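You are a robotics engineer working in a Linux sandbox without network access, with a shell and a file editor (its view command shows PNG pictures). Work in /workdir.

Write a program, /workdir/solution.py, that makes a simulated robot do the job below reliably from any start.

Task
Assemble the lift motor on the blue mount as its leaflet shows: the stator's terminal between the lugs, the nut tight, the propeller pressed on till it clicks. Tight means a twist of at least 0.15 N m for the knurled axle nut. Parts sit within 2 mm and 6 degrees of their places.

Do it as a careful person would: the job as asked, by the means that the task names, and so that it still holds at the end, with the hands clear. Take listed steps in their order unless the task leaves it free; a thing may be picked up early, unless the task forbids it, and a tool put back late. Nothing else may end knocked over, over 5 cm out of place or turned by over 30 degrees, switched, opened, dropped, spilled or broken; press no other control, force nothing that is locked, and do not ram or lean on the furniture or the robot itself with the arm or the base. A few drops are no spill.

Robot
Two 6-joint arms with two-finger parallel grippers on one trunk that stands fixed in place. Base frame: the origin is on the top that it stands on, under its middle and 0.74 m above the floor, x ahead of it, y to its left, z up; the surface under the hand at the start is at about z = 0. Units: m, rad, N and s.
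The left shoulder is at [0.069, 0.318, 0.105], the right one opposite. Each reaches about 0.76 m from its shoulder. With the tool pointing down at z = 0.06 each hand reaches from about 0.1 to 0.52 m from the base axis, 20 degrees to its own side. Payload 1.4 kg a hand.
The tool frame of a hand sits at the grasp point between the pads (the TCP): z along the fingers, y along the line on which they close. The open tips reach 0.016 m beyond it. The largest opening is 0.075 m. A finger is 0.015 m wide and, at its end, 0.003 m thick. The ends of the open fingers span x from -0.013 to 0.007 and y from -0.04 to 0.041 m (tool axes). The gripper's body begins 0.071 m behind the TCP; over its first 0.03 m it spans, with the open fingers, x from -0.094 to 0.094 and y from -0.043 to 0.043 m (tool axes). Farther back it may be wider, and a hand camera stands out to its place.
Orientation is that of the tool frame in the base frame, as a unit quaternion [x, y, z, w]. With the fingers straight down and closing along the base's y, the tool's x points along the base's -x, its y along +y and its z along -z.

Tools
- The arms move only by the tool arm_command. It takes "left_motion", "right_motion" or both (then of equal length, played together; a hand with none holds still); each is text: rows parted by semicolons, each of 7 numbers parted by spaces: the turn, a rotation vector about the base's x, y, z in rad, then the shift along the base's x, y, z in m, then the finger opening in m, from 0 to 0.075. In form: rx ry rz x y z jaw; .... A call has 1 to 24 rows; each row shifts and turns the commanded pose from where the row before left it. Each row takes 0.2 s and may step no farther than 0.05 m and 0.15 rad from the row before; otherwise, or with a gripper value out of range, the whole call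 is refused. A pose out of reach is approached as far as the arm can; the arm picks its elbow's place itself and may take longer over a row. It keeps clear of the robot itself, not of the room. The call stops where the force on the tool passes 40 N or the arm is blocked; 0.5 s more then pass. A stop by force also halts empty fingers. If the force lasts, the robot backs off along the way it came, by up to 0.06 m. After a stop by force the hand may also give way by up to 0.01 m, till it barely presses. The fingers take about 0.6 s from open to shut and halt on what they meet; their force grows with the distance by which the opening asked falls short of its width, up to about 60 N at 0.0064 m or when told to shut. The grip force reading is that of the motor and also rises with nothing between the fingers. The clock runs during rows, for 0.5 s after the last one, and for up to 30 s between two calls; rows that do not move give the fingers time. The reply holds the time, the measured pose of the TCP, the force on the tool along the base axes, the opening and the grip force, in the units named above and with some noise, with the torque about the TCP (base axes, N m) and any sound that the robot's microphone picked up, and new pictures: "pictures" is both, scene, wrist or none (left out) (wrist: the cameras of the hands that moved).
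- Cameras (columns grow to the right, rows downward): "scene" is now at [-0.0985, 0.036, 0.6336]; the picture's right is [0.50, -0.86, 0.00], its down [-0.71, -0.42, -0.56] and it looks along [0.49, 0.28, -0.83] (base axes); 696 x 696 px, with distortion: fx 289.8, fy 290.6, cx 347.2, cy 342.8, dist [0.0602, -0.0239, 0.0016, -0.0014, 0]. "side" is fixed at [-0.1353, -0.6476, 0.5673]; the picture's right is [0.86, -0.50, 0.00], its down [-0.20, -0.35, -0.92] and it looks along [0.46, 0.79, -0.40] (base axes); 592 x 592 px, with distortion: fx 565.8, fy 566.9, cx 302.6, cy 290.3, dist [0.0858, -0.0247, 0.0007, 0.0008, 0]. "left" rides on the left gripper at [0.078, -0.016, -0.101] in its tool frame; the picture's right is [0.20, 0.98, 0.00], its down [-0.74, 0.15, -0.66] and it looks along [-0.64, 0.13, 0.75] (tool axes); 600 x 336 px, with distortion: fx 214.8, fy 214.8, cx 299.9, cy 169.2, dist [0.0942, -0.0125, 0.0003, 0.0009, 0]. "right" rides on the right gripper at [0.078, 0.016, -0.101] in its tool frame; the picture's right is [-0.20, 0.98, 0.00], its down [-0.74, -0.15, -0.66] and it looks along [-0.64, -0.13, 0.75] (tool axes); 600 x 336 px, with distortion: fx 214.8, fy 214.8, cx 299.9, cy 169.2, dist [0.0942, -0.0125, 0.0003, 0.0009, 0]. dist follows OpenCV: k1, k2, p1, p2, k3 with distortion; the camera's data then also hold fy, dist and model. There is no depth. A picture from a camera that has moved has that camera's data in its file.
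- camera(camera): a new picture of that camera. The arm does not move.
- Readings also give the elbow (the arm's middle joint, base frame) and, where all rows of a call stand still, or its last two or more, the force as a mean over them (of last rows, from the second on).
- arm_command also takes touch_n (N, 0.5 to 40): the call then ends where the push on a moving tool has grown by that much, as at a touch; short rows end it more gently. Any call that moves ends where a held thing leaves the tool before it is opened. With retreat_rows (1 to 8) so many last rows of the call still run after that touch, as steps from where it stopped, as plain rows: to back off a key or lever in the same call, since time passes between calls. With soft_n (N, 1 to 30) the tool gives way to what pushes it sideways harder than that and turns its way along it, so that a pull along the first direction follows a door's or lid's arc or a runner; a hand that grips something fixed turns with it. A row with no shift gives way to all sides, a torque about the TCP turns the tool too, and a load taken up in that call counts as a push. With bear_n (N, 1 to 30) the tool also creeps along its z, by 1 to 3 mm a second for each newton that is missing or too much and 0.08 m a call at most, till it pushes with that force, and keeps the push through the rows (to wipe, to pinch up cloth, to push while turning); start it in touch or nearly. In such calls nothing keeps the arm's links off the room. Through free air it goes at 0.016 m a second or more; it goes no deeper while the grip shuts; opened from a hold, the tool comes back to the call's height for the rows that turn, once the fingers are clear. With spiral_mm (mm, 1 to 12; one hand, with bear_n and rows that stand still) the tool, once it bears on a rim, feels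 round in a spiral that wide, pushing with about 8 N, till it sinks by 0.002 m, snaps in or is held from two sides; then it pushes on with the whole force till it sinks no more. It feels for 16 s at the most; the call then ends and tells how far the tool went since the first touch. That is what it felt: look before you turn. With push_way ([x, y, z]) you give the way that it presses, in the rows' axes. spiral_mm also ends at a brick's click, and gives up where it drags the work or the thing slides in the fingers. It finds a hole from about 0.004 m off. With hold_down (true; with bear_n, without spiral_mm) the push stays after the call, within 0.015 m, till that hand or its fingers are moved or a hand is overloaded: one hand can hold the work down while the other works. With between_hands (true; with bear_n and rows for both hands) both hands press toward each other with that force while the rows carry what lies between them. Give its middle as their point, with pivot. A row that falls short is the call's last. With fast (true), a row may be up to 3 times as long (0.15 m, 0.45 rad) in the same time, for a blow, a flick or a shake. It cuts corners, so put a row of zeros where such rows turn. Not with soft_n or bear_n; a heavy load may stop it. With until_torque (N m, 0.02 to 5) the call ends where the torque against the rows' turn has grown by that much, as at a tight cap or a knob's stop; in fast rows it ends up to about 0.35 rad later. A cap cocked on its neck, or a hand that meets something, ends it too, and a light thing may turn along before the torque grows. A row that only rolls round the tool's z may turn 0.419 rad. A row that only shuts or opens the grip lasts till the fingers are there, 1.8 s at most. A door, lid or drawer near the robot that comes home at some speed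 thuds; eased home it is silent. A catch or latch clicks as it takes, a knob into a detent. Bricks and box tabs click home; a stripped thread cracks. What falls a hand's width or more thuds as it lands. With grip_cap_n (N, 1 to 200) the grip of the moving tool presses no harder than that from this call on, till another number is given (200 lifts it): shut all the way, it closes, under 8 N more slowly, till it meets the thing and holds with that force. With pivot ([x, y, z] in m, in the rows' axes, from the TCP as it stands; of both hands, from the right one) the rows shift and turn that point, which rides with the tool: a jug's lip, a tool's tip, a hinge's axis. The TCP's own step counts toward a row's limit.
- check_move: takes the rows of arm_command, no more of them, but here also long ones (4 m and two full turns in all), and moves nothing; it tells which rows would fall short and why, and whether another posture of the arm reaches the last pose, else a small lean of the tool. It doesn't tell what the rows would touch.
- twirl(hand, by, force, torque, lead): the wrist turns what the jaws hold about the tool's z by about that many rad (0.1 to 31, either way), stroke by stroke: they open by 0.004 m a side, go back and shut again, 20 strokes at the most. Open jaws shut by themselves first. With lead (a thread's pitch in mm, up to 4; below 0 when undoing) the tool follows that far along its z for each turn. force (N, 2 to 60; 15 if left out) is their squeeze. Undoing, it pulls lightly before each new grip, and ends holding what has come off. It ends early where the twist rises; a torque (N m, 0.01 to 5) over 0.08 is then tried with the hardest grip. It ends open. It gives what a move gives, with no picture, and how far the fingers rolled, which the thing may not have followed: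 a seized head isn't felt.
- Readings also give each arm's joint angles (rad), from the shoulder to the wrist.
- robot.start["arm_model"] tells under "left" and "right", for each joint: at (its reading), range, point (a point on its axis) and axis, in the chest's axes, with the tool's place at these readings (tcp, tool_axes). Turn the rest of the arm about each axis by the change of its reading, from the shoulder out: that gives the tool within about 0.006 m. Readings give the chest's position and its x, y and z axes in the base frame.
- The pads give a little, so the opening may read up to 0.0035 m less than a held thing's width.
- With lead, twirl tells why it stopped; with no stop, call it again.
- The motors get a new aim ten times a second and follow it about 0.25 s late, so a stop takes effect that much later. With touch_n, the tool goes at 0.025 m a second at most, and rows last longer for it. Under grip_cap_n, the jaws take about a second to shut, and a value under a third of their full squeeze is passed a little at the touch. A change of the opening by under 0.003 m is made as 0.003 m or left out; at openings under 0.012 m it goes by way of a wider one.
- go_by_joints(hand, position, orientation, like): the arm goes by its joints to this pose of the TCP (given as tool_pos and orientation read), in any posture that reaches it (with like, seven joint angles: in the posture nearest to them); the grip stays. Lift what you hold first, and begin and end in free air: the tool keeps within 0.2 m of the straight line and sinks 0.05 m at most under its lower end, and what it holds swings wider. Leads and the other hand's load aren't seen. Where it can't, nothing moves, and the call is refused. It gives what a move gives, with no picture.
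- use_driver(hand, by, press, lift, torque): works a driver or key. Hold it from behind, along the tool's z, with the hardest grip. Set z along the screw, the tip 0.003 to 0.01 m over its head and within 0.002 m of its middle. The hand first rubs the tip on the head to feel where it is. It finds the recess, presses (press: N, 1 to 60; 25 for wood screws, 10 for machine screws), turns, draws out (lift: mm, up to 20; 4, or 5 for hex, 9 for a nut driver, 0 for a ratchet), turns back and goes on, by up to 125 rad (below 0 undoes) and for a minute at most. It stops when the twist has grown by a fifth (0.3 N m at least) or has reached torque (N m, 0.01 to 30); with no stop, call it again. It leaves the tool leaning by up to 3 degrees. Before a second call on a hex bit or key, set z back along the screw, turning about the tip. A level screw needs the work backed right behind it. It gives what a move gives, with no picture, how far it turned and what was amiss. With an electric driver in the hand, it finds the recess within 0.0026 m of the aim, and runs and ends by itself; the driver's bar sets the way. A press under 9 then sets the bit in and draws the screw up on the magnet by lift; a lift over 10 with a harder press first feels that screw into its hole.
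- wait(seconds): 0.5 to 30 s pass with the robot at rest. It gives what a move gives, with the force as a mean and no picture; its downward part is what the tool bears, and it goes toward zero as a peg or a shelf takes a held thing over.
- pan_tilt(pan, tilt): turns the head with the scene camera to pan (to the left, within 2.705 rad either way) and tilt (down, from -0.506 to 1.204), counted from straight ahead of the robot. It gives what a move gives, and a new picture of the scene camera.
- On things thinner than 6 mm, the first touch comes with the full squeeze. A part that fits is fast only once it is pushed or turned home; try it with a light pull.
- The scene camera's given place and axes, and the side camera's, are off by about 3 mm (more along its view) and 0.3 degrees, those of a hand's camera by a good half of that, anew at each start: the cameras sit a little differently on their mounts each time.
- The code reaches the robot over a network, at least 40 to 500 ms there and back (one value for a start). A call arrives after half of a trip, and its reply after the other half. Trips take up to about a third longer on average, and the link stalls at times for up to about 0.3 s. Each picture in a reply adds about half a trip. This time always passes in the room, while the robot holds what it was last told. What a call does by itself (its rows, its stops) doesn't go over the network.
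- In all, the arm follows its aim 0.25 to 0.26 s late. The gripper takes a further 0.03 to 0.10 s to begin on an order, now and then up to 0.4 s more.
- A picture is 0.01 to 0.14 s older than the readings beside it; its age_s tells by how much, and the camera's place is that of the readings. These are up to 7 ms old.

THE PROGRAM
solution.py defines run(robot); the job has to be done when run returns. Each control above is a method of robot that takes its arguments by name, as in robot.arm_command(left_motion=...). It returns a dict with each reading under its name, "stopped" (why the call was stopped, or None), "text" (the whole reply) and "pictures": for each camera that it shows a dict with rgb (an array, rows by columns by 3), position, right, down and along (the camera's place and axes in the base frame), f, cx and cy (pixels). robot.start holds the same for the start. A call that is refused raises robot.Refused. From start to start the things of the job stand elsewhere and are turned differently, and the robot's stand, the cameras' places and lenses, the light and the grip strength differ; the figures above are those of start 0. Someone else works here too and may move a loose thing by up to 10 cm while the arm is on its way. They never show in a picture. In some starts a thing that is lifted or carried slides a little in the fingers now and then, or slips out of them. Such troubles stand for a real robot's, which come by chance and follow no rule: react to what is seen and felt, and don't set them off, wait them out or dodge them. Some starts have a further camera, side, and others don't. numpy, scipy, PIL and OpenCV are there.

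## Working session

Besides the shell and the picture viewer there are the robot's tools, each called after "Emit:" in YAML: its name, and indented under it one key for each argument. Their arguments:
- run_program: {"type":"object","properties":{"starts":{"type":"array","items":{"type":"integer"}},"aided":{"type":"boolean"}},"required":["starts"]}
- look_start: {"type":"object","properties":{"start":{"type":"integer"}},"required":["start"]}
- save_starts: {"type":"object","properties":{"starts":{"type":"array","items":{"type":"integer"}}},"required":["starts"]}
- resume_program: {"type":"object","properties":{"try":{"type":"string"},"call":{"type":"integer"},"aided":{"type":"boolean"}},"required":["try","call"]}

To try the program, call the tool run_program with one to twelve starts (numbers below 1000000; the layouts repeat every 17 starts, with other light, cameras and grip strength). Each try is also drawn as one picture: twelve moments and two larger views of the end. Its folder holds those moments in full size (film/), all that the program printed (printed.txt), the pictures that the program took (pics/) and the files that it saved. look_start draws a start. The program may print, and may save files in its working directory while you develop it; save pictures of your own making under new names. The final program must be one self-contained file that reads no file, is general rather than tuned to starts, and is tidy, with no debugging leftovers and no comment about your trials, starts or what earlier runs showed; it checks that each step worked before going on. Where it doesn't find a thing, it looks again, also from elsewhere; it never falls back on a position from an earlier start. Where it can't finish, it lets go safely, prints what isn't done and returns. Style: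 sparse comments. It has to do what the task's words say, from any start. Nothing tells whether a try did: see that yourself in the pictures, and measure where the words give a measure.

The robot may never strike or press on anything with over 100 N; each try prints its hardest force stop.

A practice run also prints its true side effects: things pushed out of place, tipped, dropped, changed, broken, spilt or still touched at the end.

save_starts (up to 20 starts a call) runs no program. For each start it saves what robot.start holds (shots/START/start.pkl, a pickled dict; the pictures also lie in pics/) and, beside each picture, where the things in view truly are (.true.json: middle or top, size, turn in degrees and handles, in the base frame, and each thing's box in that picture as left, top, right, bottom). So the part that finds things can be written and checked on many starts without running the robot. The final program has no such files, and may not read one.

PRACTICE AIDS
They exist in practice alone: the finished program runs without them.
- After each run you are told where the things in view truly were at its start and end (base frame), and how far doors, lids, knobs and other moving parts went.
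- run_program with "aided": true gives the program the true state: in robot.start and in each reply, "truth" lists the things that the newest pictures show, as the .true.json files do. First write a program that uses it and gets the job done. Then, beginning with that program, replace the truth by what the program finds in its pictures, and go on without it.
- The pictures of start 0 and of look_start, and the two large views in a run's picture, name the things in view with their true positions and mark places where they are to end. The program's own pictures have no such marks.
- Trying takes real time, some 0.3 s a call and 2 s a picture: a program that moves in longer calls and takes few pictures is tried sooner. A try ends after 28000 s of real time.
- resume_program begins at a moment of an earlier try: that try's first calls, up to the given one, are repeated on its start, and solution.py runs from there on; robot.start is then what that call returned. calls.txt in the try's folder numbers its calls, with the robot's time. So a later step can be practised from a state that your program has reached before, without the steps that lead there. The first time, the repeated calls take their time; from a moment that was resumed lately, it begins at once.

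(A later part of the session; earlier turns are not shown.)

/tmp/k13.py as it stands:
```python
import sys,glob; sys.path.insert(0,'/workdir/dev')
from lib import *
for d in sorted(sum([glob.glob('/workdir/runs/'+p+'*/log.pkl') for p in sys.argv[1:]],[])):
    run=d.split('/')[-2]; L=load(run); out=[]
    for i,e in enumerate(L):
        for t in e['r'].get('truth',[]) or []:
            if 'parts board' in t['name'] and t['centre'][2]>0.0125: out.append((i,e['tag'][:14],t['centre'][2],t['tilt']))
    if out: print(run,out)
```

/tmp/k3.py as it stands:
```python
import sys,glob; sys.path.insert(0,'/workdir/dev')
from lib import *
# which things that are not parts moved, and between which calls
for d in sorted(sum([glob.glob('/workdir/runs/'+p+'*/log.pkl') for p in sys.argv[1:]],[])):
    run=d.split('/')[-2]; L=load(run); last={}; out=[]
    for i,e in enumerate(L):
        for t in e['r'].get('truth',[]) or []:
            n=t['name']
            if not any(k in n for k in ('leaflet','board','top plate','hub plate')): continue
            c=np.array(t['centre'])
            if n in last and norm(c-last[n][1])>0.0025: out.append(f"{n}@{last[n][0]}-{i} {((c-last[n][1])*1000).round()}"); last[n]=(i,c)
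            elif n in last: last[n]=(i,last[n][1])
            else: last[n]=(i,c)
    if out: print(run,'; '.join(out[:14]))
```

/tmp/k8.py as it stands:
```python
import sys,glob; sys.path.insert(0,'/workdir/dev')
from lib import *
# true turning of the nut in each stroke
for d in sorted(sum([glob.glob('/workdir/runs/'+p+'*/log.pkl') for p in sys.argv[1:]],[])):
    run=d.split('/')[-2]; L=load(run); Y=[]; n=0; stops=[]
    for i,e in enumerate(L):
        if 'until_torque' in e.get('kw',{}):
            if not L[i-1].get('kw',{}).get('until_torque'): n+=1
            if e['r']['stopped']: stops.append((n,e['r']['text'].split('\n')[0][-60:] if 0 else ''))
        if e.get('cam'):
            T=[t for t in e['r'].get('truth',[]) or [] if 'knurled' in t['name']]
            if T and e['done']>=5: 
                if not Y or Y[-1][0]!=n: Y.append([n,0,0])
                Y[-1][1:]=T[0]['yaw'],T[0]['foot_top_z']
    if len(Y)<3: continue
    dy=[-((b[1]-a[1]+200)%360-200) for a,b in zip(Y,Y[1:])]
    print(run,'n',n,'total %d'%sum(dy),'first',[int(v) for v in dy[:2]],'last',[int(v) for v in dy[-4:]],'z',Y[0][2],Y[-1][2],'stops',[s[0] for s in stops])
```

```bash
cd /workdir; ls runs/045_start168; sed -n 1,200p runs/045_start168/notes.txt | cut -c1-220
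```

```text
calls.txt
film
film.png
log.pkl
notes.txt
pics
printed.txt
solution.py
1 mount 0.845 [358.0 52.0 0.0] 0.000
12 cal left [151, 166, 127, 103] [24.3 -43.1 32.7 -55.6 38.5 -16.9 1.7 -0.1 1.0 -14.1 -2.3 -0.5] [0.7 0.8 1.4]
21 cal right [132, 123, 170, 119] [-3.8 -6.0 14.0 -26.7 -18.2 36.2 -0.4 0.1 2.4 -15.1 1.6 -0.5] [1.0 0.8 0.6]
21 == bearing 0
24 inspect 0.819 1.000 [339.9 -90.2 21.7] None T(351 -90 z18-25 t0 y95.0)
24 plan right 1.000 0.250 0.000 0.000
27 measure 1.000 [339.9 -87.2 20.1] [0.8 0.2] None T(351 -90 z18-25 t0 y95.0)
27  miss [0.6 3.0 -2.0]
29 measure 1.000 [340.2 -87.0 20.3] [0.7 0.1] None T(351 -90 z18-25 t0 y95.0)
29  miss [0.4 0.1 -0.3]
31 measure 1.000 [340.6 -87.2 20.4] [0.6 0.2] None T(351 -90 z18-25 t0 y95.0)
31  miss [-0.7 -0.5 1.3]
32 grip 0.021
33  held 1.000 [0.3 -0.4 6.5] [-245.5 5.6] 1.000 [0.6 -0.4 6.2] 
39  held 1.000 [0.3 -0.5 6.5] [-243.9 6.1] 1.000 [0.3 -0.5 6.5] 
39  foot 132 [1.3 3.2 83.1] [-2.6 -2.2] T(367 52 z84-91 t1 y108.0)
41  held 1.000 [0.3 -0.5 6.5] [-242.8 7.4] 1.000 [0.1 -0.6 6.8] 
41  foot 120 [0.4 2.2 74.1] [1.9 4.4] T(366 51 z75-82 t1 y108.0)
43  held 1.000 [0.3 -0.5 6.5] [-241.7 7.9] 1.000 [0.2 -0.6 6.7] 
43  foot 118 [1.3 1.2 74.3] [-7.5 9.6] T(367 50 z75-83 t2 y108.0)
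45  held 1.000 [0.3 -0.5 6.5] [-241.7 7.9] 1.000 [0.1 -0.6 6.8] 
45  foot 122 [0.4 -0.1 74.2] [-0.9 14.9] T(366 49 z75-83 t2 y108.0)
46  enter [-0.8 -1.7 -1.1] [0.1 0.2 2.0]
47  enter [-0.9 -1.1 -2.0] [-1.6 -1.2 5.7]
48  enter [-0.8 -1.7 -1.6] [-0.6 1.4 6.2]
49  held 1.000 [0.3 -0.5 6.5] [-240.3 8.4] 1.000 [0.3 -0.5 6.5] 
49  foot 111 [-0.6 -1.2 68.6] [4.9 22.2] T(365 48 z69-77 t2 y108.0)
51  held 1.000 [1.1 -0.4 5.4] [-243.9 7.8] 1.000 [0.7 -0.4 5.9] 
51  foot 120 [-1.7 -1.7 77.1] [0.4 15.0] T(365 48 z77-85 t2 y108.0)
53  held 1.000 [1.1 -0.4 5.4] [-245.8 7.3] 1.000 [0.8 -0.4 5.8] 
53  foot 125 [1.5 2.0 79.9] [-11.5 0.2] T(368 52 z80-87 t1 y108.0)
55  held 1.000 [1.1 -0.4 5.4] [-246.9 7.6] 1.000 [0.6 -0.5 6.1] 
55  foot 124 [1.6 1.9 79.9] [-10.7 1.2] T(368 52 z80-87 t1 y108.0)
57  held 1.000 [1.1 -0.4 5.4] [-248.3 7.2] 1.000 [0.8 -0.4 5.9] 
57  foot 122 [0.6 0.7 78.4] [-6.9 6.4] T(367 50 z78-86 t1 y108.0)
58  enter [-1.1 -1.8 -1.0] [-1.0 -1.4 3.6]
59  enter [-1.0 -1.7 -1.6] [-2.2 -2.9 3.2]
60  enter [-0.8 -1.5 -1.5] [-5.8 -5.5 3.3]
61  held 1.000 [1.1 -0.3 5.4] [-248.8 6.9] 1.000 [1.0 -0.3 5.6] 
61  foot 110 [-1.2 -1.2 69.4] [9.3 25.4] T(366 49 z69-77 t2 y108.0)
63  held 1.000 [1.2 -0.3 5.3] [-248.9 6.9] 1.000 [0.9 -0.4 5.7] 
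63  foot 116 [1.1 1.1 80.3] [-12.2 -1.0] T(368 51 z80-87 t1 y108.0)
65  held 1.000 [1.1 -0.3 5.3] [-249.4 7.1] 1.000 [1.0 -0.4 5.5] 
65  foot 119 [0.8 0.7 79.8] [-8.8 2.1] T(367 51 z79-87 t1 y108.0)
66  enter [-0.2 -1.6 -1.7] [-0.2 -1.0 0.1]
67  enter [0.6 -1.3 -5.2] [-0.7 -0.3 2.2]
68  enter [0.0 -0.5 -12.3] [-0.3 0.0 1.2]
69  held 0.830 [1.2 -0.3 5.3] [-247.7 7.6] 0.830 [1.0 -0.4 5.5] 
69  foot 106 [0.2 -0.0 58.0] [12.4 27.8] T(367 50 z57-66 t2 y108.0)
70  lower [-0.1 0.3 44.3] [4.1 6.1 0.5]
75 axle 0.150 [-0.0 0.0 39.7] None T(366 49 z91-98 t0 y108.0)
75 axle 0.000 [0.0 0.0 50.0] None T(366 49 z91-98 t0 y108.0)
75 axle 0.071 [-0.0 0.0 58.6] None T(366 49 z91-98 t0 y108.0)
77 axle 0.158 [-0.0 -0.0 40.4] None T(362 44 z97-104 t1 y108.0)
77 axle 0.036 [0.0 -0.0 49.8] None T(362 44 z97-104 t1 y108.0)
77 axle 0.143 [-0.0 0.0 58.6] None T(362 44 z97-104 t1 y108.0)
79 axle 0.179 [0.0 -0.0 39.2] None T(360 33 z88-99 t7 y153.0)
79 axle 0.069 [-0.0 0.0 50.4] None T(360 33 z88-99 t7 y153.0)
79 axle 0.077 [-0.0 0.0 61.2] None T(360 33 z88-99 t7 y153.0)
81 axle 0.132 [-0.0 -0.0 39.3] None T(340 27 z94-104 t7 y63.0)
81 axle 0.069 [-0.0 0.0 49.7] None T(340 27 z94-104 t7 y63.0)
81 axle 0.048 [-0.0 -0.0 59.2] None T(340 27 z94-104 t7 y63.0)
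84 inspect 0.602 0.904 [280.2 -93.7 23.5] None T(291 -95 z18-25 t0 y95.0)
88 inspect 0.821 0.981 [280.1 -94.6 21.2] None T(291 -95 z18-25 t0 y95.0)
88 plan right 1.000 0.250 0.000 0.000
91 measure 1.000 [281.5 -94.2 19.6] [0.7 -0.0] None T(291 -95 z18-25 t0 y95.0)
91  miss [1.8 0.7 2.4]
93 measure 1.000 [282.0 -93.8 19.7] [0.7 -0.3] None T(291 -95 z18-25 t0 y95.0)
93  miss [-0.1 0.8 0.8]
94 grip 0.021
95  held 1.000 [0.0 -0.5 10.0] [-246.2 -1.1] 1.000 [0.1 -0.5 9.8] 
101  held 1.000 [0.0 -0.5 10.0] [-244.2 0.1] 1.000 [0.1 -0.5 9.9] 
101  foot 134 [-2.4 1.7 85.4] [-4.8 -0.5] T(363 51 z86-93 t1 y101.0)
103  held 1.000 [0.1 -0.5 10.0] [-243.7 0.3] 1.000 [0.1 -0.5 10.0] 
103  foot 123 [-1.8 2.0 78.6] [-4.7 0.1] T(364 51 z79-87 t1 y101.0)
105  held 1.000 [0.1 -0.5 10.0] [-243.0 0.5] 1.000 [-0.1 -0.6 10.1] 
105  foot 128 [-0.7 1.1 78.7] [-11.6 5.5] T(365 50 z79-87 t1 y101.0)
107  held 1.000 [0.1 -0.5 10.0] [-243.6 0.3] 1.000 [-0.0 -0.5 10.2] 
107  foot 125 [0.2 0.2 78.6] [-18.4 9.8] T(366 49 z79-87 t1 y101.0)
108  enter [-0.1 -1.8 -1.9] [-0.9 -1.1 1.3]
109  enter [0.2 -1.5 -2.2] [0.4 0.8 5.1]
110  enter [-0.8 -1.3 -2.8] [-3.5 -5.1 1.9]
111  enter [-0.7 -1.0 -2.7] [-5.1 -5.6 4.4]
112  held 1.000 [0.1 -0.5 10.0] [-242.9 0.3] 1.000 [0.0 -0.5 10.0] 
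112  foot 113 [-0.5 -0.7 68.5] [-2.4 27.2] T(365 48 z69-77 t2 y101.0)
114  held 1.000 [0.9 -0.4 8.8] [-246.3 0.2] 1.000 [0.7 -0.4 9.1] 
114  foot 127 [-0.1 -1.1 80.0] [-18.9 12.7] T(367 49 z80-87 t1 y100.0)
116  held 1.000 [0.9 -0.4 8.8] [-247.9 0.5] 1.000 [0.5 -0.5 9.4] 
116  foot 127 [1.8 0.9 80.2] [-23.6 5.1] T(368 51 z80-87 t1 y100.0)
118  held 1.000 [0.9 -0.4 8.8] [-249.2 0.6] 1.000 [0.6 -0.4 9.2] 
118  foot 125 [-0.3 -1.4 80.0] [-14.0 15.4] T(366 48 z80-87 t1 y100.0)
120  held 1.000 [0.9 -0.4 8.8] [-250.6 0.6] 1.000 [0.7 -0.4 9.1] 
120  foot 126 [0.9 0.8 80.2] [-18.2 7.7] T(367 51 z80-87 t1 y100.0)
121  enter [0.9 -0.8 -1.7] [-0.6 -0.2 0.4]
122  enter [0.7 -1.0 -3.5] [-0.1 0.6 1.4]
123  enter [0.7 -1.0 -11.7] [-1.8 -2.3 0.4]
124  held 0.870 [0.9 -0.4 8.8] [-249.4 -0.1] 0.870 [0.5 -0.4 9.4] 
124  foot 111 [0.1 -0.1 58.7] [7.9 38.7] T(367 50 z58-66 t3 y100.0)
125  lower [-0.0 0.3 44.4] [5.1 5.8 1.0]
129 axle 1.000 [0.0 -0.0 42.1] None T(367 50 z35-42 t0 y101.0)
129 axle 1.000 [-0.0 -0.1 42.2] None T(367 50 z35-42 t0 y101.0)
129 axle 0.077 [-0.0 0.0 58.4] None T(367 50 z35-42 t0 y101.0)
129 == spacer 0
132 inspect 0.836 1.000 [284.1 -149.7 23.8] None T(296 -150 z18-28 t0 y95.0)
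132 plan right 1.000 0.250 0.000 0.000
135 measure 1.000 [283.9 -147.8 23.1] [-0.0 -0.2] None T(296 -150 z18-28 t0 y95.0)
135  miss [0.4 0.5 -1.1]
137 measure 1.000 [284.3 -147.9 23.2] [-0.2 -0.2] None T(296 -150 z18-28 t0 y95.0)
137  miss [-0.6 -0.3 -1.1]
138 grip 0.012
139  held 1.000 [0.8 -0.4 9.0] [-251.1 -1.4] 1.000 [0.9 -0.4 8.8] 
145  held 0.833 [0.7 -0.4 9.0] [-251.2 -1.4] 0.833 [0.6 -0.4 9.1] 
145  foot 133 [-2.3 3.2 85.1] [-5.0 0.8] T(364 53 z85-95 t1 y114.0)
147  held 0.833 [0.8 -0.4 9.1] [-251.4 -1.4] 0.833 [0.6 -0.4 9.3] 
147  foot 123 [-2.8 1.8 76.7] [-4.8 2.8] T(364 52 z76-87 t1 y114.0)
149  held 0.833 [0.8 -0.4 9.1] [-251.5 -1.5] 0.833 [0.6 -0.4 9.2] 
149  foot 122 [1.3 2.3 76.8] [-24.4 2.9] T(368 52 z76-87 t2 y114.0)
151  held 0.833 [0.8 -0.4 9.1] [-251.6 -1.7] 0.833 [0.6 -0.4 9.2] 
151  foot 125 [0.4 1.1 76.8] [-18.5 8.7] T(367 51 z76-87 t2 y114.0)
152  enter [0.7 -0.5 -3.5] [-2.4 -1.4 -1.2]
153  enter [0.4 -0.3 -3.5] [-1.5 -1.3 1.0]
154  enter [0.6 -0.7 -12.2] [-3.3 -4.3 -1.8]
155  held 0.750 [0.7 -0.4 9.1] [-251.6 -1.7] 0.750 [0.8 -0.3 8.9] 
155  foot 111 [-0.0 -0.0 57.5] [4.0 40.1] T(367 50 z57-68 t3 y114.0)
156  lower [0.1 0.4 45.3] [4.6 5.1 1.3]
160 axle 0.900 [0.0 -0.1 52.8] None T(367 50 z42-52 t0 y117.0)
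160 axle 0.381 [-0.0 -0.0 56.4] None T(367 50 z42-52 t0 y117.0)
160 axle 0.188 [0.0 -0.0 67.6] None T(367 50 z42-52 t0 y117.0)
160 == bearing 0
180 MISHAP it isn't in sight
180 == bearing 1
202 MISHAP it isn't in sight
202 == bearing 2
205 new 0.153 [390.0 54.0 22.0]
211 lies 0.388 [357.6 58.9 32.0] 118.118 97.831 T(367 50 z35-42 t0 y101.0)
211 new 0.069 [342.0 34.0 22.0]
217 lies 0.486 [357.4 50.0 38.0] 9.173 49.633 T(367 50 z35-42 t0 y101.0)
219 new 0.064 [328.0 54.0 22.0]
225 lies 0.492 [356.7 52.7 36.0] 13.049 -34.588 T(367 50 z35-42 t0 y101.0)
225 new 0.064 [398.0 82.0 22.0]
231 lies 0.371 [373.4 50.4 8.0] 123.546 54.239 T(367 50 z35-42 t0 y101.0)
233 new 0.277 [456.0 92.0 22.0]
239 lies 0.113 [428.1 54.0 28.0] 90.000 20.000 T(367 50 z35-42 t0 y101.0)
239 new 0.233 [366.0 130.0 22.0]
245 lies 0.284 [369.6 165.1 26.0] 94.447 -106.707 T(367 50 z35-42 t0 y101.0)
248 new 0.114 [432.0 164.0 22.0]
254 lies 0.402 [427.4 158.7 2.0] 110.640 -110.543 T(367 50 z35-42 t0 y101.0)
254 new 0.098 [400.0 180.0 22.0]
260 lies 0.406 [427.6 159.7 0.0] 82.636 74.980 T(367 50 z35-42 t0 y101.0)
262 new 0.306 [506.0 174.0 22.0]
268 lies 0.443 [532.3 174.7 10.0] 123.526 171.155 T(367 50 z35-42 t0 y101.0)
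268 new 0.068 [366.0 38.0 22.0]
274 lies 0.438 [358.0 51.4 34.0] 14.897 -90.000 T(367 50 z35-42 t0 y101.0)
285 MISHAP it isn't in sight
285 == bearing 3
288 new 0.153 [390.0 54.0 22.0]
294 lies 0.445 [357.7 50.0 36.0] 171.297 50.377 T(367 50 z35-42 t0 y101.0)
294 new 0.066 [342.0 36.0 22.0]
300 lies 0.456 [358.0 50.0 36.0] 180.000 0.000 T(367 50 z35-42 t0 y101.0)
302 new 0.066 [398.0 82.0 22.0]
308 lies 0.379 [367.1 59.3 8.0] 120.822 89.959 T(367 50 z35-42 t0 y101.0)
308 new 0.062 [328.0 54.0 22.0]
314 lies 0.444 [357.4 54.7 34.0] 24.905 -69.682 T(367 50 z35-42 t0 y101.0)
316 new 0.287 [360.0 132.0 22.0]
322 lies 0.285 [396.0 156.4 22.0] 75.103 80.000 T(367 50 z35-42 t0 y101.0)
322 new 0.306 [432.0 102.0 22.0]
328 lies 0.171 [416.7 71.1 4.0] 90.000 -7.448 T(367 50 z35-42 t0 y101.0)
331 new 0.108 [432.0 164.0 22.0]
337 lies 0.402 [428.1 159.4 2.0] 110.640 -110.543 T(367 50 z35-42 t0 y101.0)
337 new 0.104 [404.0 178.0 22.0]
343 lies 0.483 [426.9 160.7 4.0] 119.340 -117.077 T(367 50 z35-42 t0 y101.0)
349 lies 0.433 [427.0 160.1 4.0] 119.340 -117.077 T(367 50 z35-42 t0 y101.0)
351 new 0.157 [468.0 188.0 22.0]
357 lies 0.208 [442.7 152.9 10.0] 108.697 172.134 T(367 50 z35-42 t0 y101.0)
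368 MISHAP it isn't in sight
368 == bearing 4
371 new 0.154 [390.0 54.0 22.0]
377 lies 0.467 [358.4 52.1 32.0] 23.455 -72.946 T(367 50 z35-42 t0 y101.0)
377 new 0.069 [344.0 34.0 22.0]
383 lies 0.478 [357.3 51.3 38.0] 0.000 0.000 T(367 50 z35-42 t0 y101.0)
385 new 0.066 [398.0 82.0 22.0]
391 lies 0.360 [373.4 49.0 6.0] 123.546 54.239 T(367 50 z35-42 t0 y101.0)
391 new 0.060 [328.0 54.0 22.0]
397 lies 0.450 [357.4 52.0 36.0] 0.000 0.000 T(367 50 z35-42 t0 y101.0)
399 new 0.261 [362.0 130.0 22.0]
405 lies 0.358 [378.7 159.4 2.0] 104.897 80.000 T(367 50 z35-42 t0 y101.0)
405 new 0.265 [434.0 100.0 22.0]
411 lies 0.167 [416.0 80.4 4.0] 90.000 -7.448 T(367 50 z35-42 t0 y101.0)
414 new 0.108 [432.0 164.0 22.0]
420 lies 0.403 [428.1 158.7 2.0] 110.640 -110.543 T(367 50 z35-42 t0 y101.0)
420 new 0.106 [412.0 174.0 22.0]
426 lies 0.420 [427.6 160.7 2.0] 110.640 -110.543 T(367 50 z35-42 t0 y101.0)
428 new 0.319 [540.0 152.0 22.0]
434 lies 0.446 [529.9 142.1 12.0] 123.759 180.000 T(367 50 z35-42 t0 y101.0)
434 new 0.217 [454.0 218.0 22.0]
440 lies 0.150 [437.6 180.0 30.0] 90.000 34.897 T(367 50 z35-42 t0 y101.0)
451 MISHAP it isn't in sight
451 == bearing 5
454 new 0.152 [390.0 54.0 22.0]
460 lies 0.423 [357.7 49.3 36.0] 0.000 0.000 T(367 50 z35-42 t0 y101.0)
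```

```bash
cd /workdir; python /tmp/k8.py 045; python /tmp/k3.py 045; python /tmp/k13.py 045
```

```text
045_start157 n 18 total 2160 first [124, 114] last [126, 125, 119, 25] z [0.067, 0.086] [0.06, 0.079] stops [18]
045_start158 n 18 total 2160 first [125, 118] last [111, 137, 135, 118] z [0.067, 0.086] [0.06, 0.079] stops [12, 18]
045_start159 n 18 total 2155 first [119, 127] last [126, 125, 123, 47] z [0.067, 0.086] [0.06, 0.079] stops [18]
045_start160 n 18 total 2160 first [123, 132] last [134, 135, 133, 15] z [0.067, 0.086] [0.06, 0.079] stops [18]
045_start161 n 18 total 2157 first [126, 114] last [135, 135, 25, 5] z [0.067, 0.086] [0.06, 0.079] stops [17, 18]
045_start162 n 17 total 2163 first [126, 124] last [135, 136, 137, 82] z [0.067, 0.086] [0.06, 0.079] stops [17]
045_start163 n 18 total 2159 first [119, 127] last [129, 126, 125, 40] z [0.067, 0.086] [0.06, 0.079] stops [18]
045_start164 n 19 total 2155 first [127, 125] last [23, 124, 125, 7] z [0.067, 0.086] [0.06, 0.079] stops [16, 19]
045_start165 n 18 total 2160 first [126, 127] last [129, 126, 124, 37] z [0.067, 0.086] [0.06, 0.079] stops [18]
045_start166 n 20 total 2153 first [130, 127] last [7, 124, 9, 6] z [0.067, 0.086] [0.06, 0.079] stops [17, 19, 20]
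045_start167 n 18 total 2159 first [123, 119] last [120, 132, 126, 40] z [0.067, 0.086] [0.06, 0.079] stops [14, 18]
```

```bash
cd /workdir; sed -n 66,90p runs/045_start168/calls.txt | cut -c1-260; cat runs/045_start168/printed.txt | cut -c1-200 | head -30; ls runs/045_start168/pics | sed -n 1,80p | tr '\n' ' '
```

```text
66 92.0 s arm_command
67 93.1 s arm_command
68 94.3 s arm_command
69 94.4 s camera
70 96.1 s arm_command
71 97.1 s arm_command
72 103.3 s arm_command
73 105.0 s arm_command
74 106.8 s arm_command
75 106.9 s camera
76 108.4 s arm_command
77 108.6 s camera
78 111.3 s arm_command
79 111.4 s camera
80 115.5 s arm_command
81 115.6 s camera
82 120.1 s arm_command
83 124.1 s arm_command
84 124.2 s camera
85 124.4 s camera
86 129.4 s arm_command
87 132.7 s arm_command
88 132.7 s camera
89 135.1 s arm_command
90 136.7 s arm_command
Not done: bearing, stator, bell, nut, propeller (bearing: it isn't in sight).
calls 883 clock [1702.4] ["180 MISHAP it isn't in sight", "202 MISHAP it isn't in sight", "285 MISHAP it isn't in sight", "368 MISHAP it isn't in sight", "451 MISHAP it isn't in sight", "556 MISHAP it
000_left.json 000_left.png 000_right.json 000_right.png 000_scene.json 000_scene.png 000_side.json 000_side.png 001_scene.json 001_scene.png 005_scene.json 005_scene.png 008_left.json 008_left.png 010_left.json 010_left.png 013_left.json 013_left.png 015_left.json 015_left.png 019_right.json 019_right.png 022_right.json 022_right.png 025_right.json 025_right.png 027_right.json 027_right.png 028_scene.json 028_scene.png 030_right.json 030_right.png 034_right.json 034_right.png 036_right.json 036_right.png 038_right.json 038_right.png 041_right.json 041_right.png 049_right.json 049_right.png 051_right.json 051_right.png 053_right.json 053_right.png 055_right.json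 055_right.png 060_right.json 060_right.png 062_right.json 062_right.png 065_right.json 065_right.png 067_right.json 067_right.png 069_right.json 069_right.png 074_right.json 074_right.png 076_right.json 076_right.png 078_right.json 078_right.png 083_right.json 083_right.png 091_right.json 091_right.png 093_right.json 093_right.png 096_right.json 096_right.png 098_right.json 098_right.png 102_left.json 102_left.png 103_scene.json 103_scene.png 107_right.json 107_right.png 
```

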